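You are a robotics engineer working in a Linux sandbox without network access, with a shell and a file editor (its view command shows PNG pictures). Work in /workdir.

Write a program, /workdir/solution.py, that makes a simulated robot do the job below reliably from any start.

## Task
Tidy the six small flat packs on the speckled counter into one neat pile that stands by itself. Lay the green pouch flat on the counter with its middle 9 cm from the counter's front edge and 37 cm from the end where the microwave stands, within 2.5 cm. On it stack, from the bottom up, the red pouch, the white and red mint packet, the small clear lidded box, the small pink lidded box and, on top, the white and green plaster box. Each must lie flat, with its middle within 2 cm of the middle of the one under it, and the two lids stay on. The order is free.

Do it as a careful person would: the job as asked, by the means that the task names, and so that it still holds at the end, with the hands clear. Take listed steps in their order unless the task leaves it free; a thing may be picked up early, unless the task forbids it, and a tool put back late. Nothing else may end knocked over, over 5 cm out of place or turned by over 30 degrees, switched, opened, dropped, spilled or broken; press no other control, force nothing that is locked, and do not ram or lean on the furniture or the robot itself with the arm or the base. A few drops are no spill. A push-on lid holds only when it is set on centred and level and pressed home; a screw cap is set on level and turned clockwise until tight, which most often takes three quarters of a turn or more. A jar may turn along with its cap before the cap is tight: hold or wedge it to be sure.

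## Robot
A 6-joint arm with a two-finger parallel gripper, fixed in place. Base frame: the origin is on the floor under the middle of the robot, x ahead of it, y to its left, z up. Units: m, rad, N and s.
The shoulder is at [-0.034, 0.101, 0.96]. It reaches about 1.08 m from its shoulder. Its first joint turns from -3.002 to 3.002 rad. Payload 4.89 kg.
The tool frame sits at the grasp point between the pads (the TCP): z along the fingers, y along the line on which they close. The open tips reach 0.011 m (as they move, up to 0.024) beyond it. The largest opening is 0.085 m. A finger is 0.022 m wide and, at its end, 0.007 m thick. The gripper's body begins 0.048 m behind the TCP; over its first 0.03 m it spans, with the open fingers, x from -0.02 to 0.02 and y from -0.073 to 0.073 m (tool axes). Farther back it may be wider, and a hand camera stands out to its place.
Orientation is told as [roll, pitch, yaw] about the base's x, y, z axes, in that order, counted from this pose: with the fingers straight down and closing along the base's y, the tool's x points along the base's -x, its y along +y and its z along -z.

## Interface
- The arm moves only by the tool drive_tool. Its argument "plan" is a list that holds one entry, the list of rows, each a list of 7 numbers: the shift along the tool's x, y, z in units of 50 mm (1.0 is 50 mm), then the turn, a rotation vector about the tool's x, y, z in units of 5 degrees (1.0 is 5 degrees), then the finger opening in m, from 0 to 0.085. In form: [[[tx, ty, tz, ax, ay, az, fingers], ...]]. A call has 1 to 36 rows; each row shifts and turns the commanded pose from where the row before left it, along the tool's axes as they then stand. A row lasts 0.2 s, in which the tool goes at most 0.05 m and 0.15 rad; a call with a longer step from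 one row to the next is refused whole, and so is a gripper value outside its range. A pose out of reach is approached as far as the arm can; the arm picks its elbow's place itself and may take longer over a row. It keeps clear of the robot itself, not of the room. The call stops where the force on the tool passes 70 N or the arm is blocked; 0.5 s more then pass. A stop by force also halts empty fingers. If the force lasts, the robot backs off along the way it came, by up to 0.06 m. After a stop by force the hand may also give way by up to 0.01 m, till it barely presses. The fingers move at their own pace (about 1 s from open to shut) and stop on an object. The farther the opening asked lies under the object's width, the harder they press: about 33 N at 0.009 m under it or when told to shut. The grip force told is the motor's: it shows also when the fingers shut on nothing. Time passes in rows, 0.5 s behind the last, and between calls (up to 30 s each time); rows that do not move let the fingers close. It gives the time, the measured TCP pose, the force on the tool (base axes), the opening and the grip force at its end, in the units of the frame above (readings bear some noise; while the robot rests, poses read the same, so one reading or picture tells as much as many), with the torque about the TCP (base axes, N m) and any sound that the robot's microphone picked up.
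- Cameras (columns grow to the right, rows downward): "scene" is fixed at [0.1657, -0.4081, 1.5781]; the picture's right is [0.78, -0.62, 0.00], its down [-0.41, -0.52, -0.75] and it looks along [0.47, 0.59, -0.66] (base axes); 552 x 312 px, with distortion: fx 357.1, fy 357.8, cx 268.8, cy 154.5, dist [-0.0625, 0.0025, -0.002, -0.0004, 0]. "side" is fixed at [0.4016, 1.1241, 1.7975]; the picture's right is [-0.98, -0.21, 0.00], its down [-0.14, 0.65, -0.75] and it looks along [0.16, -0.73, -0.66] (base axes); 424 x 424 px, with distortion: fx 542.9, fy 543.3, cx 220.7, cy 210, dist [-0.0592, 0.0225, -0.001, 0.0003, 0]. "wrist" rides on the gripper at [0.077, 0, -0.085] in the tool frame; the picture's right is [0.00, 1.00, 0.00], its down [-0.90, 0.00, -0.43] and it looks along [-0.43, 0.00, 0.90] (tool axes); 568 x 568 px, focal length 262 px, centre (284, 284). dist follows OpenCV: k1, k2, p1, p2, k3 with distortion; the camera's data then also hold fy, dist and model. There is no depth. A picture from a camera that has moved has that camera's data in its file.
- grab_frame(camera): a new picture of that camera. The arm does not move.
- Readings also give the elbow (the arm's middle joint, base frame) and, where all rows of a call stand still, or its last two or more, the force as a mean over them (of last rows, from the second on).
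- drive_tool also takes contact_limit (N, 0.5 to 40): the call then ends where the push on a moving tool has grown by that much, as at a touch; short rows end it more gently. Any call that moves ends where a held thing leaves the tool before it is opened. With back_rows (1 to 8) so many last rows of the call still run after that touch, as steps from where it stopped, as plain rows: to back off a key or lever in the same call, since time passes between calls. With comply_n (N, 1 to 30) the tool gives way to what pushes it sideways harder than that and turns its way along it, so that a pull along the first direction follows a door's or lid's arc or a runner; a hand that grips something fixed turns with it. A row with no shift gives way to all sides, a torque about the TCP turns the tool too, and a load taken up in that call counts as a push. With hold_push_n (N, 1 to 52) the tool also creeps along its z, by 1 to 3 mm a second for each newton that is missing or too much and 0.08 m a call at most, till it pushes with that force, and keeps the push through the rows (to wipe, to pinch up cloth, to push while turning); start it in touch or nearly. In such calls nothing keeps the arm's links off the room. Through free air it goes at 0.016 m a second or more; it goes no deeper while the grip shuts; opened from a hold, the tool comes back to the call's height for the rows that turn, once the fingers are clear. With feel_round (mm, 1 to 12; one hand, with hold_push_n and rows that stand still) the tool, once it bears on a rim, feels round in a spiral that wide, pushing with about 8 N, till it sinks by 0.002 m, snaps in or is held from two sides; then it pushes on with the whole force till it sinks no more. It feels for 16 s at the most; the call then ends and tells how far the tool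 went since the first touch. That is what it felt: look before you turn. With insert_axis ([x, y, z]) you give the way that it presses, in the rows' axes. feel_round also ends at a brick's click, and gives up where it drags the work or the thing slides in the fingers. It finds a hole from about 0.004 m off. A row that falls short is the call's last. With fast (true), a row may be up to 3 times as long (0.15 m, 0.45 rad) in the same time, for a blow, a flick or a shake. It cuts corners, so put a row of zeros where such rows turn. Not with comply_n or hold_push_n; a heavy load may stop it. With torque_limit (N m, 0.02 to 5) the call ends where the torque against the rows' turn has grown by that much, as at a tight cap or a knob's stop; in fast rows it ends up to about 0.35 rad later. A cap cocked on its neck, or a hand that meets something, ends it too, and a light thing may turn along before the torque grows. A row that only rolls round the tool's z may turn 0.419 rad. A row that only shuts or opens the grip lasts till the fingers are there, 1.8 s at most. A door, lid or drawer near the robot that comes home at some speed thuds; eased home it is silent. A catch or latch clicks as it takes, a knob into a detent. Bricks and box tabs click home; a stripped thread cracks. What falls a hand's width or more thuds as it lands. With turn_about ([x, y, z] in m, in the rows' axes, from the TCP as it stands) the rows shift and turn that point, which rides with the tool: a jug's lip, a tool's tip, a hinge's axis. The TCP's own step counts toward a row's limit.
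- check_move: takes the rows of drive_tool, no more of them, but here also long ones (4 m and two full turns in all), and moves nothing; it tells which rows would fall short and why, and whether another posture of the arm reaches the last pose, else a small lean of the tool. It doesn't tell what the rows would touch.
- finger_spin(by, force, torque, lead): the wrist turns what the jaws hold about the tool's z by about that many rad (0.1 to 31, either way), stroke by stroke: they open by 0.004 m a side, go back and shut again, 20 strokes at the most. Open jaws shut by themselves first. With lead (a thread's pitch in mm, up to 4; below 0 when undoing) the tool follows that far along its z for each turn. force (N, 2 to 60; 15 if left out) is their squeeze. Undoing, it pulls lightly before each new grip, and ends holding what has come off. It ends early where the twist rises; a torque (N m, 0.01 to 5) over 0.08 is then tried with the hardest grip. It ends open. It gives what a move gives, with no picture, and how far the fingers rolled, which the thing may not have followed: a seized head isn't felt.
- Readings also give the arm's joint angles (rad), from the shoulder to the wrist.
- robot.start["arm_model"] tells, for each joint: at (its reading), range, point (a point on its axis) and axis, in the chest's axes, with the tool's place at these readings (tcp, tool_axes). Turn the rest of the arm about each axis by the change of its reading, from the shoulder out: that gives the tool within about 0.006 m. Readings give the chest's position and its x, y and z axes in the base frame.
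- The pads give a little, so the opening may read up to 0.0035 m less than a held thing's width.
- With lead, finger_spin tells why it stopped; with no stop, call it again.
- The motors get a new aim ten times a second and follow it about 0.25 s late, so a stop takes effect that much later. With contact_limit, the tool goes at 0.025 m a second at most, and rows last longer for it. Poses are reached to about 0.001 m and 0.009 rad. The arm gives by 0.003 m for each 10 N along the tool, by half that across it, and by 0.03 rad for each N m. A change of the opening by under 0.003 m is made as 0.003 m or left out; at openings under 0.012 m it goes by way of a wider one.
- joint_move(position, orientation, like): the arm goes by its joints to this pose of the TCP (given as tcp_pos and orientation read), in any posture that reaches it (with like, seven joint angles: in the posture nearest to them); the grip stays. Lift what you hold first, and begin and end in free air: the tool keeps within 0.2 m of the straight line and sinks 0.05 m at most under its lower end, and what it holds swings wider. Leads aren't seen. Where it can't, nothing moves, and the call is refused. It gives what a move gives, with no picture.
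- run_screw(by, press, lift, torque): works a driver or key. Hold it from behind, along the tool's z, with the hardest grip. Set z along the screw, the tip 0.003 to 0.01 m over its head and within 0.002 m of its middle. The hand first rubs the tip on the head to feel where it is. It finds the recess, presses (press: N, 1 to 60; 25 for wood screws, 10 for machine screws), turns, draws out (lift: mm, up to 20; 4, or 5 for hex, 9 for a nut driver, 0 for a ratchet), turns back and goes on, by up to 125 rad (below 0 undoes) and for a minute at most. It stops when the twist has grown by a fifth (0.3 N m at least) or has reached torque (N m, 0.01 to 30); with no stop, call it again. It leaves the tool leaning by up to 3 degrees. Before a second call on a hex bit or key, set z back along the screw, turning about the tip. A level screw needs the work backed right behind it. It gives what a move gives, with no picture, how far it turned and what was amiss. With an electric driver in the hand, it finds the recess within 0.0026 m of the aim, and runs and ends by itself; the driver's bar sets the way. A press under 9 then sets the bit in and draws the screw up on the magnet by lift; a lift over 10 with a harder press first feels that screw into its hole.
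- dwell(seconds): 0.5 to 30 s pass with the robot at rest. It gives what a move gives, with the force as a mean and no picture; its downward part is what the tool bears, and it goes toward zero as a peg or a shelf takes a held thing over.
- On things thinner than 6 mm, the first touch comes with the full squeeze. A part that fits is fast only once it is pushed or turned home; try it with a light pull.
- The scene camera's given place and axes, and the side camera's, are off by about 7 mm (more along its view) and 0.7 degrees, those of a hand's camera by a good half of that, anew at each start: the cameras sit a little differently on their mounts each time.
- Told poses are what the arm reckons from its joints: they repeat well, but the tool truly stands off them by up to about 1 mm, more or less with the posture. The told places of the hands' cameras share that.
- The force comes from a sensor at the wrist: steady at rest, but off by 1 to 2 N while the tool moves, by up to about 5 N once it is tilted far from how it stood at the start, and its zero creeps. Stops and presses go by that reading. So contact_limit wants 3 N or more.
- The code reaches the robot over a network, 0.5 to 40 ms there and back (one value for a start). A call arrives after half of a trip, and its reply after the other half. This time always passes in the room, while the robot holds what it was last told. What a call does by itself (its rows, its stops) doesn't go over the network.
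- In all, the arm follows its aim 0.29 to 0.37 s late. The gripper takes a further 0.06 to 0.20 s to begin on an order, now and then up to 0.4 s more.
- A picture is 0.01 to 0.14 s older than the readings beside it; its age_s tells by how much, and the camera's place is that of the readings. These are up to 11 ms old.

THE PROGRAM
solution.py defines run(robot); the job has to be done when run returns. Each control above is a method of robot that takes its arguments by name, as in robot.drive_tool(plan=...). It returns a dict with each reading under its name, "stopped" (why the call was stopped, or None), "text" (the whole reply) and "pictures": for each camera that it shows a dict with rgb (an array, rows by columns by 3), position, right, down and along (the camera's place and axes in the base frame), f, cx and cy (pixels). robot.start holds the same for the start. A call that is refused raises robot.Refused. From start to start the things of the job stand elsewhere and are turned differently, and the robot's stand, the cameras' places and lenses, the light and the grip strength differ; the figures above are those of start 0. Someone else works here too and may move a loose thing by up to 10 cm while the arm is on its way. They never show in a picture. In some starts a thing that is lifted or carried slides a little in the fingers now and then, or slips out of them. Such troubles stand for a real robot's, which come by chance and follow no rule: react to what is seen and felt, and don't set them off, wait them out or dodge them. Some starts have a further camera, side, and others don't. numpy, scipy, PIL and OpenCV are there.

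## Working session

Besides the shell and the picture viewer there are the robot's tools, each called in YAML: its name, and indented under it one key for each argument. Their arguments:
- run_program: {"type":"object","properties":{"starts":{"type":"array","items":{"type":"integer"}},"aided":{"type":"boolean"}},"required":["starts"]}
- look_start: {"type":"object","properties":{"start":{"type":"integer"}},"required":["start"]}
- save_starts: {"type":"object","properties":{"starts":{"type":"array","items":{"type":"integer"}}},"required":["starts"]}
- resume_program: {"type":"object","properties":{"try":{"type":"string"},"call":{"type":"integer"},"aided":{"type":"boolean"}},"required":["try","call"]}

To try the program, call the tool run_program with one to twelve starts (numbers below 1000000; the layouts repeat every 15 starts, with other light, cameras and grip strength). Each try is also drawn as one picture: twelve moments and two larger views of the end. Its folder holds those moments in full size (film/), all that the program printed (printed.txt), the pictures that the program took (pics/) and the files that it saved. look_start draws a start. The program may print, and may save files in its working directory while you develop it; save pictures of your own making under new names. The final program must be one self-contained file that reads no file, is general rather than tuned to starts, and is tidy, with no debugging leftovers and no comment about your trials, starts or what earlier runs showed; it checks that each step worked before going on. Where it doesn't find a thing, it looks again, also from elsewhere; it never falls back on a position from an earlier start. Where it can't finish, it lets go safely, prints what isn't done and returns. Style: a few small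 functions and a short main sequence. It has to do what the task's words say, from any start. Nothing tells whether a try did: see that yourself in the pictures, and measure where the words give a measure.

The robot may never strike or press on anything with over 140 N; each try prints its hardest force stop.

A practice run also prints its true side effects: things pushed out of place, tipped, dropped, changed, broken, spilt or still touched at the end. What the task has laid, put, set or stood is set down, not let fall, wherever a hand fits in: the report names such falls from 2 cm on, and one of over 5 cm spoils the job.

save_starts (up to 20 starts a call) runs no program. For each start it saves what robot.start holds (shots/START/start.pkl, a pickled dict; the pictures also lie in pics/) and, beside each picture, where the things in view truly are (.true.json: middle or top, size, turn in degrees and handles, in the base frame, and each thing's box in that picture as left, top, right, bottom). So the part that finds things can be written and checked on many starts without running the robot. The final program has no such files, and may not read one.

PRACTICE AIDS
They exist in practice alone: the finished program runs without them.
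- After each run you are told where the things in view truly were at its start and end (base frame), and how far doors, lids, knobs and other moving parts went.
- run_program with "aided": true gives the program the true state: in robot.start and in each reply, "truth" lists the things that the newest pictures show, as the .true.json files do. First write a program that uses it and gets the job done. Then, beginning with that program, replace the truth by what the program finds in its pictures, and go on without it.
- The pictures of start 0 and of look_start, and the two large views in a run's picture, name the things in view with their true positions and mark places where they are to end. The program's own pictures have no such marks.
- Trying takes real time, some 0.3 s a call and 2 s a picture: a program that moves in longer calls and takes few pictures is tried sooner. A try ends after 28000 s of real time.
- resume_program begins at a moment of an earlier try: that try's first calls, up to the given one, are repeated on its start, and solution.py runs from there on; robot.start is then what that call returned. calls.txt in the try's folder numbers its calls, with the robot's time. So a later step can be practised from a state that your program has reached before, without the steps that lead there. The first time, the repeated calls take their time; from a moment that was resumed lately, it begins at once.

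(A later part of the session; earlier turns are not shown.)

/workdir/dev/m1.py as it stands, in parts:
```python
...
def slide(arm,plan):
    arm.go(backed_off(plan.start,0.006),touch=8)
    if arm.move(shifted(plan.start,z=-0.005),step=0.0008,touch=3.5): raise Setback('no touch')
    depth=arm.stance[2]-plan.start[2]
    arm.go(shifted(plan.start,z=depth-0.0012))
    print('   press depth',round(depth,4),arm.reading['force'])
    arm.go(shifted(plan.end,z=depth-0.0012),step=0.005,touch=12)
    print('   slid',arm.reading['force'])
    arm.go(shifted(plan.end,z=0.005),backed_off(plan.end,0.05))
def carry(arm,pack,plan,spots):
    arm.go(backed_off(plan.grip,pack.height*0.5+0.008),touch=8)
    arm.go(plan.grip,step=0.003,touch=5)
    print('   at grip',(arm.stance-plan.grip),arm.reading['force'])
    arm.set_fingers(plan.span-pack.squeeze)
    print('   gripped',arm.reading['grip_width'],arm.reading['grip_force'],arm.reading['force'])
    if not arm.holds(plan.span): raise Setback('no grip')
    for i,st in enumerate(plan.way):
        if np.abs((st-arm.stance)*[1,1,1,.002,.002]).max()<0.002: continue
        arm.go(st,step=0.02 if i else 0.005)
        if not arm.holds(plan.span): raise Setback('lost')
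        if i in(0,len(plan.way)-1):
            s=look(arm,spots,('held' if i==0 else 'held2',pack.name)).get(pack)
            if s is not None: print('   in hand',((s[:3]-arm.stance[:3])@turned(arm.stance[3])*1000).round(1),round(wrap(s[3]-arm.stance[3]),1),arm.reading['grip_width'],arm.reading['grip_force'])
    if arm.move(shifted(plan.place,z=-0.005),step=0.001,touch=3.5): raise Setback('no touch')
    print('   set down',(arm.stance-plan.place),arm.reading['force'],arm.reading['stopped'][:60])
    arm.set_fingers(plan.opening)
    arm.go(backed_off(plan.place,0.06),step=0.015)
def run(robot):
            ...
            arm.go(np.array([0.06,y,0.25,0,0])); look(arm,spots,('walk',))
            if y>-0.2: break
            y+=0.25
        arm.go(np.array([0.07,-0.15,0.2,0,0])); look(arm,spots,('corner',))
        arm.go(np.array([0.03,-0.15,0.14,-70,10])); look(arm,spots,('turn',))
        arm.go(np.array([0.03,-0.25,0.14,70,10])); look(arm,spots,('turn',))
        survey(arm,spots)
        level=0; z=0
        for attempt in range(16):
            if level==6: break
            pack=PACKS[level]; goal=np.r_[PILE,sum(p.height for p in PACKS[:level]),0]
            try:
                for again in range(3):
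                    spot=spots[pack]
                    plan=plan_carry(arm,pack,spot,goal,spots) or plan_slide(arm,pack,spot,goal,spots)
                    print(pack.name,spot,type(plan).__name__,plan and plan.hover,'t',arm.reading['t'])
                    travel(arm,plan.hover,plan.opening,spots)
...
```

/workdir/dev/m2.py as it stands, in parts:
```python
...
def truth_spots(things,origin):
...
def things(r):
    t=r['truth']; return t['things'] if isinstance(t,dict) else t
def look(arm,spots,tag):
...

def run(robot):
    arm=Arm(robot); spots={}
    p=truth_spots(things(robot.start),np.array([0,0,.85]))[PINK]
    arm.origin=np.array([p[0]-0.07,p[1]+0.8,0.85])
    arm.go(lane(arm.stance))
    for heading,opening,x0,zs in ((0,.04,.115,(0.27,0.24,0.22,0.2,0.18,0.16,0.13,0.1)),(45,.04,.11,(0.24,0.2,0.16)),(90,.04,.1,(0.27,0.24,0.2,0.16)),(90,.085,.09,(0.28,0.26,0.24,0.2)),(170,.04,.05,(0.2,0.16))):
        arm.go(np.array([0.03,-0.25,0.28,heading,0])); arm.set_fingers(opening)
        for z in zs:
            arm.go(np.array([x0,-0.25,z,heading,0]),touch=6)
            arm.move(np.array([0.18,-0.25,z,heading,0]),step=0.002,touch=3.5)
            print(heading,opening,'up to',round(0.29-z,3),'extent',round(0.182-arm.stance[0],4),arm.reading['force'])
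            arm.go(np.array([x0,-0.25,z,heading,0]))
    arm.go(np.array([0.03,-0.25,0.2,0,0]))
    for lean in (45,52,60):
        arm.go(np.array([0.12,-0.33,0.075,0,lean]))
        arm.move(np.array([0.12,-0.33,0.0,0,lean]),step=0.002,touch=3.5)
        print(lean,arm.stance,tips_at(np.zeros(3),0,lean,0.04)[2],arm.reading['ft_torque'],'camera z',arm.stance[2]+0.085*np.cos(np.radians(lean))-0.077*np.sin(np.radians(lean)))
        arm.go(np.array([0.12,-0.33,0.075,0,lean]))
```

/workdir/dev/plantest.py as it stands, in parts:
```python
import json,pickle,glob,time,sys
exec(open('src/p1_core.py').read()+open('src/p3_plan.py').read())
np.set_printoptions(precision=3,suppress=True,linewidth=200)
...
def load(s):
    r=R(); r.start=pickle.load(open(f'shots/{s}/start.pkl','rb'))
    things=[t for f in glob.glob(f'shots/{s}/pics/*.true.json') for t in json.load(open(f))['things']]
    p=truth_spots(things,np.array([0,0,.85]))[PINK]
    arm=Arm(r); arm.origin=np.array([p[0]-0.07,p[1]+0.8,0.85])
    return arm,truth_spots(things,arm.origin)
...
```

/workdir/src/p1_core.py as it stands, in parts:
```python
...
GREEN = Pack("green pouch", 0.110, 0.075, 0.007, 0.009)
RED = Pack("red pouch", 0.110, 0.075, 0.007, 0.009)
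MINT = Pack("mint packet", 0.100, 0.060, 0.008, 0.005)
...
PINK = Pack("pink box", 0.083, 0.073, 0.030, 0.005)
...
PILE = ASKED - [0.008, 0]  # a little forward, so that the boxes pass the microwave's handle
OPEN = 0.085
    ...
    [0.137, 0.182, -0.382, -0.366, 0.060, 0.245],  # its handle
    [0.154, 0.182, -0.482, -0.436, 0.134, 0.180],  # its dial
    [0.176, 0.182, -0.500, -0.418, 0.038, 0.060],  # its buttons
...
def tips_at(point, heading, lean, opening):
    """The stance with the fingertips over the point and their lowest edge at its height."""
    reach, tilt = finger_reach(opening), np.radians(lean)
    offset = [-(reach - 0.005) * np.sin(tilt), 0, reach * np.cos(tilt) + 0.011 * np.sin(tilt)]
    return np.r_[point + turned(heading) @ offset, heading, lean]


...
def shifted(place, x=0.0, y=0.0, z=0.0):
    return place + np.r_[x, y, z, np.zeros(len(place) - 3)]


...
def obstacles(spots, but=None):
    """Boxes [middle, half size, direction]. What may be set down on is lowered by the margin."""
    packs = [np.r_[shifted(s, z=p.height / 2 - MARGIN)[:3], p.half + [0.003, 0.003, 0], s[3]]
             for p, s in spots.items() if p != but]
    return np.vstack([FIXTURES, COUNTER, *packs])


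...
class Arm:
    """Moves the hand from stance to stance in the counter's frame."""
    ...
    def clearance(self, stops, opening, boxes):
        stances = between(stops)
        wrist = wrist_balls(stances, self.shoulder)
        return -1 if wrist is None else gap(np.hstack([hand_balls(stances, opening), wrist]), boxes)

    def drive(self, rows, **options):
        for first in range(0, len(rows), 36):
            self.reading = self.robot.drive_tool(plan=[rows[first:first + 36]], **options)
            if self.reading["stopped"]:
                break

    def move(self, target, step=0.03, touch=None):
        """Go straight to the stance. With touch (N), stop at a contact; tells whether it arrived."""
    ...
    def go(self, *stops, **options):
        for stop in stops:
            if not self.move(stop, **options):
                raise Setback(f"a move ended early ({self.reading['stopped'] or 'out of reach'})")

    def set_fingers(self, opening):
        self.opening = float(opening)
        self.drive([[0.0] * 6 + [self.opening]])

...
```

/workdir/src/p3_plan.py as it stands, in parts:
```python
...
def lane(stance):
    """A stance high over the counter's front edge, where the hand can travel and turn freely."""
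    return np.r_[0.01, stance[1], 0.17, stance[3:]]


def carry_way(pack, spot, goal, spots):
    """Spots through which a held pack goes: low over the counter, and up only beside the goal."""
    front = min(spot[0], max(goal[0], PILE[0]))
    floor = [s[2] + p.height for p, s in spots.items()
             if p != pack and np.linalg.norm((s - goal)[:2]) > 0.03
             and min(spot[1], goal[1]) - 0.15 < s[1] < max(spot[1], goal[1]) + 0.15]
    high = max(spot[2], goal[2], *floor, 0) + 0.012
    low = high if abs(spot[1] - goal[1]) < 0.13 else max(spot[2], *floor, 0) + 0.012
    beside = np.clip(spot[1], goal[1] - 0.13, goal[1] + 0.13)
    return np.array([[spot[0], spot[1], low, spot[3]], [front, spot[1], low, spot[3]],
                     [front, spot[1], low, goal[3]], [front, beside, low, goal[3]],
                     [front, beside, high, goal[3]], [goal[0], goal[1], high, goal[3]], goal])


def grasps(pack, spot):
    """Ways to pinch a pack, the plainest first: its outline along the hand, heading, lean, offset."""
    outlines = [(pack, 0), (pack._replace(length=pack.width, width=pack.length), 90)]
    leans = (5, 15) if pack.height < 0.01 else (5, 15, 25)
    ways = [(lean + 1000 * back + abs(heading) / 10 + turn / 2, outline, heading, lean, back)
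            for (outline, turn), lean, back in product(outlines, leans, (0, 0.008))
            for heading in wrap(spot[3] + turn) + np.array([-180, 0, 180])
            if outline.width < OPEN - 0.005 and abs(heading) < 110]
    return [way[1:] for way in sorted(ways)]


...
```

```bash
cd /workdir; python3 - <<'E'
s=open('src/p3_plan.py').read()
s=s.replace("product(outlines, leans, (0, 0.008))","product(outlines, leans, (0, 0.008, 0.016, 0.024))")
s=s.replace("if outline.width < OPEN - 0.005 and abs(heading) < 110]","if outline.width < OPEN - 0.005 and abs(heading) < 110 and back < outline.length / 4]")
open('src/p3_plan.py','w').write(s)
s=open('src/p1_core.py').read()
s=s.replace("[0.154, 0.182, -0.482, -0.436, 0.134, 0.180],","[0.152, 0.182, -0.484, -0.434, 0.132, 0.182],")
open('src/p1_core.py','w').write(s)
s=open('dev/m1.py').read()
s=s.replace("touch=3.5","touch=4").replace("arm.set_fingers(plan.span-pack.squeeze)","arm.set_fingers(plan.span-pack.squeeze); arm.drive([[0.]*6+[arm.opening]]*2)").replace("range(16)","range(13)")
open('dev/m1.py','w').write(s)
E
python3 dev/plantest.py | grep -v pouch | grep -v start | cut -c1-170;  python3 dev/plantest.py | grep None; cat src/p1_core.py src/p3_plan.py dev/m1.py > solution.py
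```

```text
   mint packet [ 0.141 -0.486  0.     0.   ] Slide (array([ 0.132, -0.486,  0.033,  0.   , 30.   ]), array([-0.03,  0.  ,  0.  ,  0.  ,  0.  ])) 0.2
   plaster box [  0.231  -0.721   0.    -25.   ] Slide (array([ 0.192, -0.721,  0.04 ,  0.   , 55.   ]), array([-0.03,  0.03,  0.  ,  0.  ,  0.  ])) 0.13
   mint packet [ 0.092 -0.586  0.     0.   ] Slide (array([ 0.089, -0.586,  0.032,  0.   , 10.   ]), array([0.  , 0.03, 0.  , 0.  , 0.  ])) 0.23
   plaster box [ 0.121 -0.469  0.     3.   ] Slide (array([ 0.115, -0.471,  0.043, 20.   , 20.   ]), array([-0.03, -0.03,  0.  ,  0.  ,  0.  ])) 0.16
   mint packet [ 0.047 -0.575  0.     0.   ] Slide (array([ 0.044, -0.575,  0.032,  0.   , 10.   ]), array([0.  , 0.03, 0.  , 0.  , 0.  ])) 0.21
   mint packet [ 0.176 -0.713  0.     0.   ] NoneType None 0.3
   plaster box [ 0.227 -0.603  0.    63.   ] Slide (array([ 0.224, -0.603,  0.042,  0.   , 10.   ]), array([-0.03,  0.  ,  0.  ,  0.  ,  0.  ])) 0.18
   plaster box [  0.229  -0.716   0.    -28.   ] Slide (array([  0.204,  -0.695,   0.044, -40.   ,  30.   ]), array([-0.03,  0.03,  0.  ,  0.  ,  0.  ])) 0.12
   plaster box [  0.208  -0.722   0.    -17.   ] Slide (array([  0.197,  -0.718,   0.042, -20.   ,  40.   ]), array([-0.03,  0.  ,  0.  ,  0.  ,  0.  ])) 0.16
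   plaster box [  0.228  -0.609   0.    -11.   ] Slide (array([ 0.222, -0.609,  0.043,  0.   , 20.   ]), array([-0.03,  0.  ,  0.  ,  0.  ,  0.  ])) 0.3
   plaster box [ 0.25  -0.563  0.    62.   ] Slide (array([ 0.232, -0.57 ,  0.042, 20.   , 40.   ]), array([-0.06, -0.03,  0.  ,  0.  ,  0.  ])) 0.29
   plaster box [ 0.205 -0.576  0.    16.   ] Carry (array([ 0.199, -0.578,  0.025, 16.   , 25.   ]), 0.06) 0.01
   plaster box [  0.229  -0.571   0.    -90.   ] Slide (array([ 0.221, -0.578,  0.042, 40.   , 10.   ]), array([-0.03,  0.  ,  0.  ,  0.  ,  0.  ])) 0.13
   plaster box [  0.195  -0.793   0.    -33.   ] Slide (array([ 0.181, -0.793,  0.043,  0.   , 20.   ]), array([-0.03,  0.  ,  0.  ,  0.  ,  0.  ])) 0.15
   mint packet [ 0.176 -0.713  0.     0.   ] NoneType None 0.3
```

run_program:
  starts: [1]
  aided: true

```text
start 1: the program ran to its end; ended at 349 s after 266 calls; force stops 0; side effects: none; picture: runs/009_start1/film.png
truly, at the start (base frame, m): kelp pouch middle [0.697, 0.507, 0.853], turned 180.0 degrees; chilli pouch middle [0.708, 0.352, 0.853], turned 180.0 degrees; mint packet middle [0.741, 0.114, 0.854], turned 90.0 degrees; food box middle [0.67, -0.07, 0.864], turned 180.0 degrees; food box middle [0.67, -0.2, 0.861], turned 180.0 degrees; food box lid middle [0.67, -0.07, 0.882], turned 180.0 degrees; plaster box middle [0.831, -0.121, 0.859], turned -115.0 degrees; food box lid middle [0.67, -0.2, 0.876], turned 180.0 degrees; microwave time dial middle [0.771, 0.141, 1.007], turned to -0.0 degrees (shut 0.0, open 330.0); microwave door middle [0.796, 0.386, 1.001], turned to 0.0 degrees (shut 0.0, open 100.0); microwave stop button middle [0.78, 0.163, 0.899], slid to -0.0 (shut 0.0, open 0.002); microwave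 start button middle [0.78, 0.119, 0.899], slid to -0.0 (shut 0.0, open 0.002)
truly, at the end (base frame, m): kelp pouch middle [0.683, 0.23, 0.853], turned -90.0 degrees; chilli pouch middle [0.68, 0.23, 0.86], turned -90.0 degrees; mint packet middle [0.681, 0.229, 0.868], turned 90.0 degrees; food box middle [0.682, 0.23, 0.886], turned -180.0 degrees; food box middle [0.682, 0.229, 0.919], turned -180.0 degrees; food box lid middle [0.682, 0.23, 0.904], turned -180.0 degrees; plaster box middle [0.681, 0.23, 0.947], turned -90.0 degrees; food box lid middle [0.682, 0.229, 0.934], turned -180.0 degrees; microwave time dial middle [0.771, 0.141, 1.007], turned to -0.0 degrees (shut 0.0, open 330.0); microwave stop button middle [0.78, 0.163, 0.899], slid to -0.0 (shut 0.0, open 0.002); microwave door middle [0.796, 0.386, 1.001], turned to 0.0 degrees (shut 0.0, open 100.0); microwave start button middle [0.78, 0.119, 0.899], slid to -0.0 (shut 0.0, open 0.002); counter second drawer middle [0.795, 0.15, 0.724], slid to 0.0 (shut 0.0, open 0.37); air fryer temperature dial middle [0.866, -0.095, 1.08], turned to 0.0 degrees (shut 0.0, open 270.0); microwave turntable middle [0.977, 0.377, 0.898], turned to 0.0 degrees (shut 0.0, open 90.0); counter first drawer middle [0.795, 0.45, 0.724], slid to 0.0 (shut 0.0, open 0.37)
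truly, parts that move: microwave time dial turns from 0 (shut) to 330 (open) degrees: -0 at the start, -0 to -0 on the way, -0 at the end; microwave door turns from 0 (shut) to 100 (open) degrees: 0 at the start, 0 to 0 on the way, 0 at the end; microwave stop button slides from 0 (shut) to 2 (open) mm: -0 at the start, -0 to -0 on the way, -0 at the end; microwave start button slides from 0 (shut) to 2 (open) mm: -0 at the start, -0 to -0 on the way, -0 at the end; microwave turntable turns from 0 (shut) to 90 (open) degrees: 0 at the start, 0 to 0 on the way, 0 at the end; counter second drawer slides from 0 (shut) to 370 (open) mm: 0 at the start, 0 to 0 on the way, 0 at the end; counter first drawer slides from 0 (shut) to 370 (open) mm: 0 at the start, 0 to 0 on the way, 0 at the end; air fryer temperature dial turns from 0 (shut) to 270 (open) degrees: 0 at the start, 0 to 0 on the way, 0 at the end
 15.    ] t 195.7
mint packet [ 0.112 -0.486  0.     0.   ] Carry [ 0.0923 -0.486   0.0829  0.     15.    ] t 198.7
   at grip [ 0.0009  0.0007 -0.0004 -0.      0.    ] [0.3, -0.8, -0.3]
   gripped 0.0601 17.7 [0.2, -1.1, 0.1]
   in hand [  3.1  -0.8 -22.8] 0.0 0.0601 17.7
   in hand [  2.6  -0.5 -22.3] 0.0 0.0601 18.0
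   set down [-0.0007 -0.0002 -0.0014 -0.      0.    ] [-0.3, 0.4, 1.8] stopped in row 17: the force on the tool changed by as much 
   placed [-0.001 -0.001  0.     0.   ]
clear box [ 0.07 -0.67  0.    0.  ] Carry [ 0.0639 -0.67    0.0961  0.      5.    ] t 222.6
clear box [ 0.07 -0.67  0.    0.  ] Carry [ 0.0639 -0.67    0.0961  0.      5.    ] t 227.2
   at grip [ 0.0004  0.0005 -0.0004 -0.      0.    ] [-0.3, -0.1, -0.8]
   gripped 0.0779 17.6 [-0.8, 0.0, -0.1]
   in hand [  0.9  -0.8 -35.5] 0.0 0.0779 17.8
   in hand [  0.3  -0.5 -36.1] 0.0 0.0779 17.7
   set down [ 0.      0.0007 -0.0003 -0.      0.    ] [0.1, 0.5, 1.2] stopped in row 25: the force on the tool changed by as much 
   placed [-0. -0.  0.  0.]
pink box [ 0.07 -0.8   0.    0.  ] Carry [ 0.0638 -0.8     0.0916  0.      5.    ] t 253.8
pink box [ 0.07 -0.8   0.    0.  ] Carry [ 0.0638 -0.8     0.0916  0.      5.    ] t 262.1
   at grip [ 0.0001  0.0001 -0.0011 -0.      0.    ] [0.4, 0.4, 0.0]
   gripped 0.0729 17.1 [0.6, 0.4, 0.3]
   in hand [  1.3  -0.2 -31.4] 0.0 0.0729 17.0
   in hand [  0.9  -0.4 -31. ] 0.0 0.0729 17.7
   set down [ 0.0001 -0.0006 -0.0005 -0.      0.    ] [-0.3, 0.6, 1.6] stopped in row 17: the force on the tool changed by as much 
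   placed [ 0.001 -0.001  0.     0.   ]
plaster box [  0.231  -0.721   0.    -25.   ] Slide [ 0.1208 -0.721   0.0903  0.     55.    ] t 289.4
plaster box [  0.231  -0.721   0.    -25.   ] Slide [ 0.1208 -0.721   0.0903  0.     55.    ] t 297.3
   press depth 0.001 [-5.1, -0.7, 3.8]
   slid [-1.4, -1.7, 3.6]
   lag [0.005 0.    0.    1.   ]
plaster box [  0.206  -0.691   0.    -24.   ] Carry [  0.175   -0.6772   0.085  -24.      25.    ] t 312.6
plaster box [  0.206  -0.691   0.    -24.   ] Carry [  0.175   -0.6772   0.085  -24.      25.    ] t 316.5
   at grip [-0.      0.0012 -0.0002 -0.      0.    ] [-1.4, 0.1, 0.5]
   gripped 0.0592 16.2 [-0.7, 0.5, 1.0]
   in hand [  6.3  -0.2 -24.6] 0.0 0.0592 15.7
   in hand [  6.3  -0.1 -28.3] 0.0 0.0592 15.8
   set down [-0.0006  0.0003  0.0035 -0.      0.    ] [-1.0, -0.2, 1.2] stopped in row 13: the force on the tool changed by as much 
   placed [-0.001 -0.     0.     0.   ]
LEVEL 6
```

```bash
cd /workdir; grep -n -A1 -B2 'SETBACK\|MOVED\|TILT' runs/009_start1/printed.txt | cut -c1-260 | head -20; cat > dev/t5.py <<'E'
import sys;sys.path.insert(0,'dev')
from plantest import *
arm,spots=load(5); pack=MINT; spot=spots[pack]; goal=np.r_[PILE,0.014,0]
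del spots[GREEN],spots[RED]
boxes=obstacles(spots,but=pack)
for lean in (5,15,25):
  for back in (0,.008,.016,.024):
    g=tips_at(spot[:3]+[-back,0,0.0015],0,lean,0.0575)
    print(lean,back,[round(arm.clearance([g],0.072,b[None])*1000) for b in boxes], round(arm.clearance([g,shifted(g,z=0.048)],0.06,boxes)*1000))
E
python3 dev/t5.py
```

```text
3-   at grip [ 0.0002 -0.0001  0.0001  0.      0.    ] [0.4, 0.8, -0.5]
4-   gripped 0.0619 15.0 [-2.2, -0.2, 7.4]
5:SETBACK a move ended early (stopped in row 2: the held thing left the tool; the commanded pose is now the measured one) t: 62.0 [  0.0968  -0.0919   0.0233 -90.       5.    ] 0.0693
6-green pouch [  0.097  -0.094   0.    -90.   ] Carry [  0.097   -0.0878   0.0781 -90.       5.    ] t 85.6
5 0 [125, 250, 161, 143, 46, -17, 38, 65, 101, 674, 247, 11, 40, 35, 47] -17
5 0.008 [126, 252, 161, 144, 54, -12, 45, 69, 103, 674, 250, 11, 33, 39, 39] -12
5 0.016 [127, 255, 161, 145, 62, -4, 53, 74, 106, 674, 254, 11, 25, 42, 31] -4
5 0.024 [129, 257, 162, 146, 70, 3, 61, 79, 108, 674, 258, 11, 17, 46, 23] 3
15 0 [127, 259, 162, 144, 64, -2, 70, 82, 107, 674, 275, 11, 33, 37, 41] -2
15 0.008 [129, 259, 162, 145, 72, 5, 77, 88, 111, 674, 280, 11, 26, 41, 34] 5
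15 0.016 [131, 259, 162, 146, 80, 13, 85, 94, 116, 674, 284, 11, 20, 44, 27] 8
15 0.024 [133, 259, 163, 148, 88, 21, 93, 101, 121, 673, 289, 11, 13, 48, 20] 8
25 0 [130, 259, 163, 145, 83, 15, 98, 107, 122, 666, 314, 11, 26, 39, 34] 8
25 0.008 [132, 259, 164, 147, 91, 23, 105, 115, 128, 666, 319, 11, 19, 42, 28] 8
25 0.016 [134, 260, 165, 149, 99, 31, 112, 115, 134, 666, 324, 11, 13, 46, 22] 8
25 0.024 [137, 260, 166, 151, 107, 39, 119, 115, 141, 665, 329, 11, 8, 50, 15] 7
```

```bash
cd /workdir; python3 - <<'E'
s=open('src/p3_plan.py').read()
s=s.replace('''    high = max(spot[2], goal[2], *floor, 0) + 0.012
    low = high if abs(spot[1] - goal[1]) < 0.13 else max(spot[2], *floor, 0) + 0.012
''','''    low = max(spot[2] + 0.015, *(top + 0.008 for top in floor), 0)
    high = max(low, goal[2] + 0.015)
    if abs(spot[1] - goal[1]) < 0.13:
        low = high
''')
open('src/p3_plan.py','w').write(s)
s=open('dev/m1.py').read()
i=s.index('def run(robot)')
open('dev/m2.py','w').write(s[:i]+'''
def run(robot):
    arm=Arm(robot); spots={}
    p=truth_spots(things(robot.start),np.array([0,0,.85]))[PINK]
    arm.origin=np.array([p[0]-0.07,p[1]+0.8,0.85])
    pack=RED; spot=np.array([0.068,-0.198,0,-90])
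    arm.go(lane(arm.stance),np.array([0.068,-0.198,0.07,-90,5]))
    rd=lambda:(arm.reading['grip_width'],arm.reading['grip_force'],arm.reading['force'][2])
    for lean in (5,15):
      for tip,sq,rise in ((2.6,9,0),(2.6,6,0),(3.6,6,0),(1.6,6,0),(1,6,1),(1,9,1),(2,6,1),(2,9,1),(3,6,1),(3,4,1)):
        spot=look(arm,spots,('x',)).get(pack) if rise==0 or tip==2 else spot
        g=tips_at(spot[:3]+[0,0,tip/1000],-90,lean,0.075)
        arm.go(shifted(g,z=0.015)); arm.go(g,step=0.004); arm.move(g)
        e=(arm.stance-g)[2]*1000
        if rise:
            arm.set_fingers(0.075); arm.opening=0.075-sq/1000; g=tips_at(spot[:3]+[0,0,tip/1000],-90,lean,arm.opening); arm.move(g)
        else: arm.set_fingers(0.075-sq/1000)
        arm.drive([[0.]*6+[arm.opening]]*2); a=rd()
        ok=arm.move(shifted(g,z=0.008),step=0.004); b=rd()
        if ok: ok=arm.move(shifted(g,z=0.008,y=0.06)) and arm.move(shifted(g,z=0.008))
        print(lean,tip,sq,rise,'zerr',round(e,1),a,ok,b,rd())
        arm.move(g,step=0.004,touch=4); arm.set_fingers(OPEN); arm.go(shifted(g,z=0.04))
''')
E
python3 dev/plantest.py | grep None; cat src/p1_core.py src/p3_plan.py dev/m2.py > solution.py
```

```text
(no output)
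```

run_program:
  starts: [4]
  aided: true

```text
start 4: the program ran to its end; ended at 295 s after 253 calls; force stops 0; side effects: none; picture: runs/010_start4/film.png
truly, at the start (base frame, m): kelp pouch middle [0.705, 0.549, 0.853], turned 180.0 degrees; kitchen counter top [0.738, -0.6, 0.85], turned -90.0 degrees; chilli pouch middle [0.718, 0.402, 0.853], turned 180.0 degrees; mint packet middle [0.684, 0.11, 0.854], turned 90.0 degrees; food box middle [0.72, -0.07, 0.864], turned 180.0 degrees; food box middle [0.72, -0.2, 0.861], turned 180.0 degrees; food box lid middle [0.72, -0.07, 0.882], turned 180.0 degrees; plaster box middle [0.851, -0.012, 0.859], turned -107.0 degrees; food box lid middle [0.72, -0.2, 0.876], turned 180.0 degrees; air fryer temperature dial middle [0.916, -0.095, 1.08], turned to 0.0 degrees (shut 0.0, open 270.0); microwave time dial middle [0.821, 0.141, 1.007], turned to -0.0 degrees (shut 0.0, open 330.0); air fryer timer dial middle [0.916, -0.185, 1.08], turned to 0.0 degrees (shut 0.0, open 270.0); microwave start button middle [0.83, 0.119, 0.899], slid to -0.0 (shut 0.0, open 0.002); microwave stop button middle [0.83, 0.163, 0.899], slid to -0.0 (shut 0.0, open 0.002); toaster cancel button middle [0.703, -0.355, 0.888], slid to -0.0 (shut 0.0, open 0.002); toaster lever middle [0.809, -0.385, 0.976], slid to -0.0 (shut 0.0, open 0.076)
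truly, at the end (base frame, m): kelp pouch middle [0.705, 0.549, 0.853], turned 180.0 degrees; kitchen counter top [0.738, -0.6, 0.85], turned -90.0 degrees; chilli pouch middle [0.736, 0.362, 0.853], turned 179.0 degrees; mint packet middle [0.684, 0.11, 0.854], turned 90.0 degrees; food box middle [0.72, -0.07, 0.864], turned 180.0 degrees; food box middle [0.72, -0.2, 0.861], turned 180.0 degrees; food box lid middle [0.72, -0.07, 0.882], turned 180.0 degrees; plaster box middle [0.851, -0.012, 0.859], turned -107.0 degrees; food box lid middle [0.72, -0.2, 0.876], turned 180.0 degrees; microwave door middle [0.846, 0.386, 1.001], turned to 0.0 degrees (shut 0.0, open 100.0); microwave stop button middle [0.83, 0.163, 0.899], slid to -0.0 (shut 0.0, open 0.002); microwave time dial middle [0.821, 0.141, 1.007], turned to -0.0 degrees (shut 0.0, open 330.0); counter first drawer middle [0.845, 0.45, 0.724], slid to 0.0 (shut 0.0, open 0.37); counter second drawer middle [0.845, 0.15, 0.724], slid to 0.0 (shut 0.0, open 0.37); microwave turntable middle [1.027, 0.377, 0.898], turned to 0.0 degrees (shut 0.0, open 90.0)
truly, parts that move: air fryer temperature dial turns from 0 (shut) to 270 (open) degrees: 0 at the start, 0 to 0 on the way, 0 at the end; microwave time dial turns from 0 (shut) to 330 (open) degrees: -0 at the start, -0 to -0 on the way, -0 at the end; air fryer timer dial turns from 0 (shut) to 270 (open) degrees: 0 at the start, 0 to 0 on the way, 0 at the end; microwave start button slides from 0 (shut) to 2 (open) mm: -0 at the start, -0 to -0 on the way, -0 at the end; microwave stop button slides from 0 (shut) to 2 (open) mm: -0 at the start, -0 to -0 on the way, -0 at the end; toaster cancel button slides from 0 (shut) to 2 (open) mm: -0 at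 the start, -0 to -0 on the way, -0 at the end; toaster lever slides from 0 (shut) to 76 (open) mm: -0 at the start, -0 to -0 on the way, -0 at the end; air fryer basket slides from 0 (shut) to 195 (open) mm: 0 at the start, 0 to 0 on the way, 0 at the end
5 2.6 9 0 zerr 0.4 (0.069, 8.2, 6.4) True (0.0675, 5.3, -0.2) (0.0675, 5.1, 0.0)
   MOVED red pouch [  0.069  -0.282   0.    -90.   ] [  0.073  -0.283   0.    -90.   ] ('x',) 21.8
5 2.6 6 0 zerr 0.8 (0.069, 1.1, 2.5) True (0.0686, 0.0, -0.1) (0.0686, 0.0, 0.0)
   MOVED red pouch [  0.073  -0.283   0.    -90.   ] [  0.08   -0.283   0.    -90.   ] ('x',) 36.4
5 3.6 6 0 zerr 0.2 (0.0694, 1.2, 2.8) True (0.069, 0.2, 0.0) (0.069, 0.0, 0.0)
5 1.6 6 0 zerr 0.1 (0.0706, 2.5, 2.3) True (0.0706, 2.5, -1.2) (0.0706, 2.3, 0.0)
5 1 6 1 zerr 0.4 (0.0683, 4.0, 1.3) True (0.0679, 3.4, -0.8) (0.0679, 3.4, -0.1)
5 1 9 1 zerr -0.1 (0.0675, 4.3, 1.1) True (0.0675, 4.0, -0.8) (0.0675, 4.0, -0.3)
5 2 6 1 zerr -0.7 (0.0729, 1.5, 3.5) False (0.0686, 0.0, 0.0) (0.0686, 0.2, -0.2)
   MOVED red pouch [  0.083  -0.283   0.    -90.   ] [  0.087  -0.283   0.    -90.   ] ('x',) 109.3
5 2 9 1 zerr -0.4 (0.0675, 3.8, 0.2) True (0.0675, 4.4, -1.1) (0.0675, 4.0, -0.1)
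5 3 6 1 zerr -0.1 (0.0706, 4.6, 2.9) False (0.0686, 0.2, -0.3) (0.0686, 0.2, -0.3)
5 3 4 1 zerr 0.2 (0.0725, 3.3, 6.4) False (0.071, 0.0, -0.1) (0.071, 0.0, -0.1)
15 2.6 9 0 zerr 0.2 (0.0679, 4.9, 4.0) True (0.0675, 4.6, 0.4) (0.0675, 4.4, 0.3)
15 2.6 6 0 zerr -0.4 (0.0706, 2.6, 1.9) True (0.0706, 1.6, 0.4) (0.0706, 2.4, 0.8)
15 3.6 6 0 zerr -0.1 (0.071, 2.7, 2.7) True (0.0706, 2.0, 0.0) (0.0706, 2.1, 0.4)
15 1.6 6 0 zerr 0.6 (0.0683, 4.3, 4.0) True (0.0679, 3.2, 0.9) (0.0679, 3.6, 0.8)
15 1 6 1 zerr -0.8 (0.0706, 1.8, 0.7) True (0.0706, 2.1, 0.1) (0.0706, 2.2, 0.2)
15 1 9 1 zerr -0.1 (0.0679, 3.8, -0.4) True (0.0679, 3.8, 0.5) (0.0679, 3.6, 0.4)
15 2 6 1 zerr -0.1 (0.0686, 3.9, 2.1) True (0.0683, 3.7, 0.1) (0.0683, 4.0, 0.7)
15 2 9 1 zerr -0.1 (0.0698, 2.1, 0.6) True (0.0663, 0.0, -0.1) (0.0651, 0.0, 0.3)
15 3 6 1 zerr 0.5 (0.0686, 4.2, 3.2) False (0.0683, 3.3, -0.1) (0.0694, 0.0, 0.8)
15 3 4 1 zerr 0.1 (0.0722, 0.6, 0.9) True (0.0722, 1.2, 0.4) (0.0718, 1.1, 0.2)
```

```bash
cd /workdir && ls -R src dev | head -50 && cat src/p1_core.py
```

```text
dev:
c0.npy
cal0.py
e1.py
e2.py
e3.py
hand.py
lib0.py
m1.py
m2.py
ov.py
ov2.py
plantest.py
sheet.py
t5.py

src:
p1_core.py
p3_plan.py
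"""Stack the six flat packs on the counter.

Lengths are in metres and angles in degrees. Once the counter is found, all places are in its
frame: the origin is the top's front corner at the microwave end, x runs into the counter, y along
it towards that end, z up.

A spot is where a pack lies: [x, y, z of its underside, direction of its long side].
A stance is a pose of the hand: [x, y, z of the TCP, heading, lean]. The fingers lean from the
vertical towards the heading, and the line on which they close is always level.
"""
from collections import namedtuple
from itertools import combinations, product

import cv2
import numpy as np
from scipy.optimize import least_squares
from scipy.spatial.transform import Rotation


class Pack(namedtuple("Pack", "name length width height squeeze")):
    """A pack's outer size, and how far under its width the fingers are told to close."""

    @property
    def half(self):
        return np.array([self.length, self.width, self.height]) / 2


GREEN = Pack("green pouch", 0.110, 0.075, 0.007, 0.009)
RED = Pack("red pouch", 0.110, 0.075, 0.007, 0.009)
MINT = Pack("mint packet", 0.100, 0.060, 0.008, 0.005)
CLEAR = Pack("clear box", 0.093, 0.078, 0.036, 0.005)
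PINK = Pack("pink box", 0.083, 0.073, 0.030, 0.005)
PLASTER = Pack("plaster box", 0.075, 0.060, 0.018, 0.005)
PACKS = (GREEN, RED, MINT, CLEAR, PINK, PLASTER)

ASKED = np.array([0.09, -0.37])
PILE = ASKED - [0.008, 0]  # a little forward, so that the boxes pass the microwave's handle
OPEN = 0.085
MARGIN = 0.005

# What is built in around the work place, as x, y and z ranges in the counter's frame.
KITCHEN = np.array([
    [0.182, 0.520, -0.517, -0.025, 0.012, 0.290],  # microwave
    [0.137, 0.182, -0.382, -0.366, 0.060, 0.245],  # its handle
    [0.152, 0.182, -0.484, -0.434, 0.132, 0.182],  # its dial
    [0.176, 0.182, -0.500, -0.418, 0.038, 0.060],  # its buttons
    [0.268, 0.550, -0.870, -0.610, 0.012, 0.320],  # air fryer
    [0.200, 0.270, -0.760, -0.720, 0.058, 0.148],  # its handle
    [0.250, 0.270, -0.805, -0.675, 0.210, 0.250],  # its dials
    [0.048, 0.325, -1.070, -0.900, 0.000, 0.190],  # toaster
    [0.025, 0.060, -1.040, -0.945, 0.020, 0.180],  # its controls
    [-0.03, 0.600, 0.0300, 0.6000, -0.85, 0.025],  # chest fridge
    [0.280, 0.600, -1.500, 0.0000, 0.550, 1.200],  # wall cupboards
])
FIXTURES = np.c_[(KITCHEN[:, ::2] + KITCHEN[:, 1::2]) / 2, np.diff(KITCHEN)[:, ::2] / 2,
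                 np.zeros(len(KITCHEN))]
COUNTER = np.array([0.3, -1.0, -0.405, 0.3, 1.0, 0.4, 0.0])


class Setback(Exception):
    """A step did not work; the job goes on from a new look."""


# ---------------------------------------------------------------- geometry

def wrap(angle):
    """The same axis direction, between -90 and 90."""
    return (angle + 90) % 180 - 90


def turned(angle):
    """The matrix (or matrices) of a turn about the vertical."""
    return Rotation.from_rotvec(np.multiply.outer(angle, [0.0, 0.0, 1.0]), degrees=True).as_matrix()


def tool_axes(stance):
    angles = np.stack([-stance[..., 4], stance[..., 3]], -1)
    return Rotation.from_euler("yz", angles, degrees=True).as_matrix() * [-1, 1, -1]


def finger_reach(opening):
    return np.interp(opening, [0, 0.04, 0.06, 0.075, OPEN], [0.0238, 0.0224, 0.0187, 0.0144, 0.011])


def tips_at(point, heading, lean, opening):
    """The stance with the fingertips over the point and their lowest edge at its height."""
    reach, tilt = finger_reach(opening), np.radians(lean)
    offset = [-(reach - 0.005) * np.sin(tilt), 0, reach * np.cos(tilt) + 0.011 * np.sin(tilt)]
    return np.r_[point + turned(heading) @ offset, heading, lean]


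def backed_off(stance, rise):
    """The stance drawn back along the fingers until it is higher by rise."""
    along = tool_axes(stance)[:, 2]
    return stance + np.r_[along * rise / along[2], 0, 0]


def shifted(place, x=0.0, y=0.0, z=0.0):
    return place + np.r_[x, y, z, np.zeros(len(place) - 3)]


def between(stops, step=0.01, turn=5.0):
    """Stances or spots in small steps along the straight legs that join the stops."""
    steps = [stops[0]]
    for a, b in zip(stops, stops[1:]):
        count = max(np.linalg.norm((b - a)[:3]) / step, np.linalg.norm((b - a)[3:]) / turn, 1)
        steps += list(np.linspace(a, b, int(np.ceil(count)) + 1)[1:])
    return np.array(steps)


def hand_balls(stances, opening):
    """Balls [x, y, z, radius] that cover the fingers, the gripper's body and its camera."""
    reach, half = finger_reach(opening), opening / 2
    balls = [(0, 0, -back, 0.054) for back in (0.125, 0.15, 0.175, 0.2)]
    balls += [(0.04 * np.cos(a), 0.04 * np.sin(a), -0.085, 0.015) for a in np.radians(range(0, 360, 20))]
    for side in (-1, 1):
        for x in (-1, 1):
            balls += [(0.007 * x, side * (half + 0.0035), reach - back, 0.004) for back in (0.004, 0.011)]
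            balls += [(0.005 * x, side * (half + 0.007), reach - back, 0.008) for back in (0.02, 0.03)]
        balls += [(0, side * (0.8 * half + 0.011), reach - 0.048, 0.017),
                  (0, side * (0.7 * half + 0.026), -0.05, 0.019),
                  (0, side * (0.3 * half + 0.042), -0.072, 0.019),
                  (0.078, side * 0.008, -0.1, 0.019)]
    balls = np.array(balls)
    centres = stances[:, None, :3] + balls[:, :3] @ tool_axes(stances).transpose(0, 2, 1)
    return np.dstack([centres, np.tile(balls[:, 3], (len(stances), 1))])


def wrist_balls(stances, shoulder):
    """Balls that cover the three wrist joints, or None if the arm cannot take a stance well."""
    along = tool_axes(stances)[:, :, 2]
    third = stances[:, :3] - 0.242 * along
    out = third - shoulder
    swing = np.arctan2(out[:, 1], out[:, 0]) - np.arcsin(0.134 / np.hypot(out[:, 0], out[:, 1]))
    across = np.stack([-np.sin(swing), np.cos(swing), 0 * swing], -1)
    link = np.cross(along, across)
    link /= np.linalg.norm(link, axis=1, keepdims=True)
    second = third - 0.1 * link
    first = second - 0.127 * across
    if np.linalg.norm(first - shoulder, axis=1).max() > 0.805 or abs((along * across).sum(1)).max() > 0.6:
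        return None
    centres = np.stack([third, third - 0.02 * along, (second + third) / 2, second - 0.02 * link,
                        (first + second) / 2, first - 0.025 * across], 1)
    return np.dstack([centres, np.full(centres.shape[:2], 0.05)])


def pack_balls(pack, spots):
    """Points (balls without a radius) along the upper and lower rim of a pack."""
    rim = [p for t in np.linspace(-1, 1, 9) for p in ((t, -1), (t, 1), (-1, t), (1, t))]
    points = np.array([(u, v, w) for u, v in rim for w in (0.4, 2)]) * pack.half
    points = spots[:, None, :3] + points @ turned(spots[:, 3]).transpose(0, 2, 1)
    return np.dstack([points, np.zeros(points.shape[:2])])


def obstacles(spots, but=None):
    """Boxes [middle, half size, direction]. What may be set down on is lowered by the margin."""
    packs = [np.r_[shifted(s, z=p.height / 2 - MARGIN)[:3], p.half + [0.003, 0.003, 0], s[3]]
             for p, s in spots.items() if p != but]
    return np.vstack([FIXTURES, COUNTER, *packs])


def gap(balls, boxes):
    """The least distance between any of the balls and any of the boxes."""
    balls = balls.reshape(-1, 4)
    local = (balls[:, :3] - boxes[:, None, :3]) @ turned(boxes[:, 6])
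    outside = np.maximum(abs(local) - boxes[:, None, 3:6], 0)
    return (np.linalg.norm(outside, axis=-1) - balls[:, 3]).min()


# ---------------------------------------------------------------- the arm

class Arm:
    """Moves the hand from stance to stance in the counter's frame."""

    def __init__(self, robot):
        self.robot = robot
        self.origin, self.bearing = np.zeros(3), 0.0
        self.opening = OPEN
        self.reading = robot.start
        self.aim = self.measured_axes()

    def local(self, point):
        return (np.asarray(point) - self.origin) @ turned(self.bearing)

    def measured_axes(self):
        return Rotation.from_euler("xyz", self.reading["orientation"]).as_matrix() * [-1, 1, -1]

    @property
    def stance(self):
        axes = turned(-self.bearing) @ self.aim
        heading = np.arctan2(-axes[0, 1], axes[1, 1])
        lean = np.arctan2(-axes[2, 0], -axes[2, 2])
        return np.r_[self.local(self.reading["tcp_pos"]), np.degrees([heading, lean])]

    @property
    def shoulder(self):
        start = self.robot.start
        return self.local(np.add(start["chest position"], start["arm_model"]["point"][0]))

    def clearance(self, stops, opening, boxes):
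        stances = between(stops)
        wrist = wrist_balls(stances, self.shoulder)
        return -1 if wrist is None else gap(np.hstack([hand_balls(stances, opening), wrist]), boxes)

    def drive(self, rows, **options):
        for first in range(0, len(rows), 36):
            self.reading = self.robot.drive_tool(plan=[rows[first:first + 36]], **options)
            if self.reading["stopped"]:
                break

    def move(self, target, step=0.03, touch=None):
        """Go straight to the stance. With touch (N), stop at a contact; tells whether it arrived."""
        stances = between([self.stance, target], step, 6.0)
        axes = [turned(-self.bearing) @ self.aim, *tool_axes(stances[1:])]
        rows = [np.r_[(q - p)[:3] @ a / 0.05, Rotation.from_matrix(a.T @ b).as_rotvec(degrees=True) / 5,
                      self.opening].tolist()
                for p, q, a, b in zip(stances, stances[1:], axes, axes[1:])]
        self.drive(rows, **({"contact_limit": touch} if touch else {}))
        self.aim = turned(self.bearing) @ axes[-1]
        askew = Rotation.from_matrix(self.aim.T @ self.measured_axes()).magnitude() > 0.025
        if askew:
            self.aim = self.measured_axes()
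        return not (self.reading["stopped"] or askew or np.linalg.norm((self.stance - target)[:3]) > 0.01)

    def go(self, *stops, **options):
        for stop in stops:
            if not self.move(stop, **options):
                raise Setback(f"a move ended early ({self.reading['stopped'] or 'out of reach'})")

    def set_fingers(self, opening):
        self.opening = float(opening)
        self.drive([[0.0] * 6 + [self.opening]])

    def holds(self, span):
        return self.reading["grip_width"] < span + 0.003 and self.reading["grip_force"] > 1.5
```

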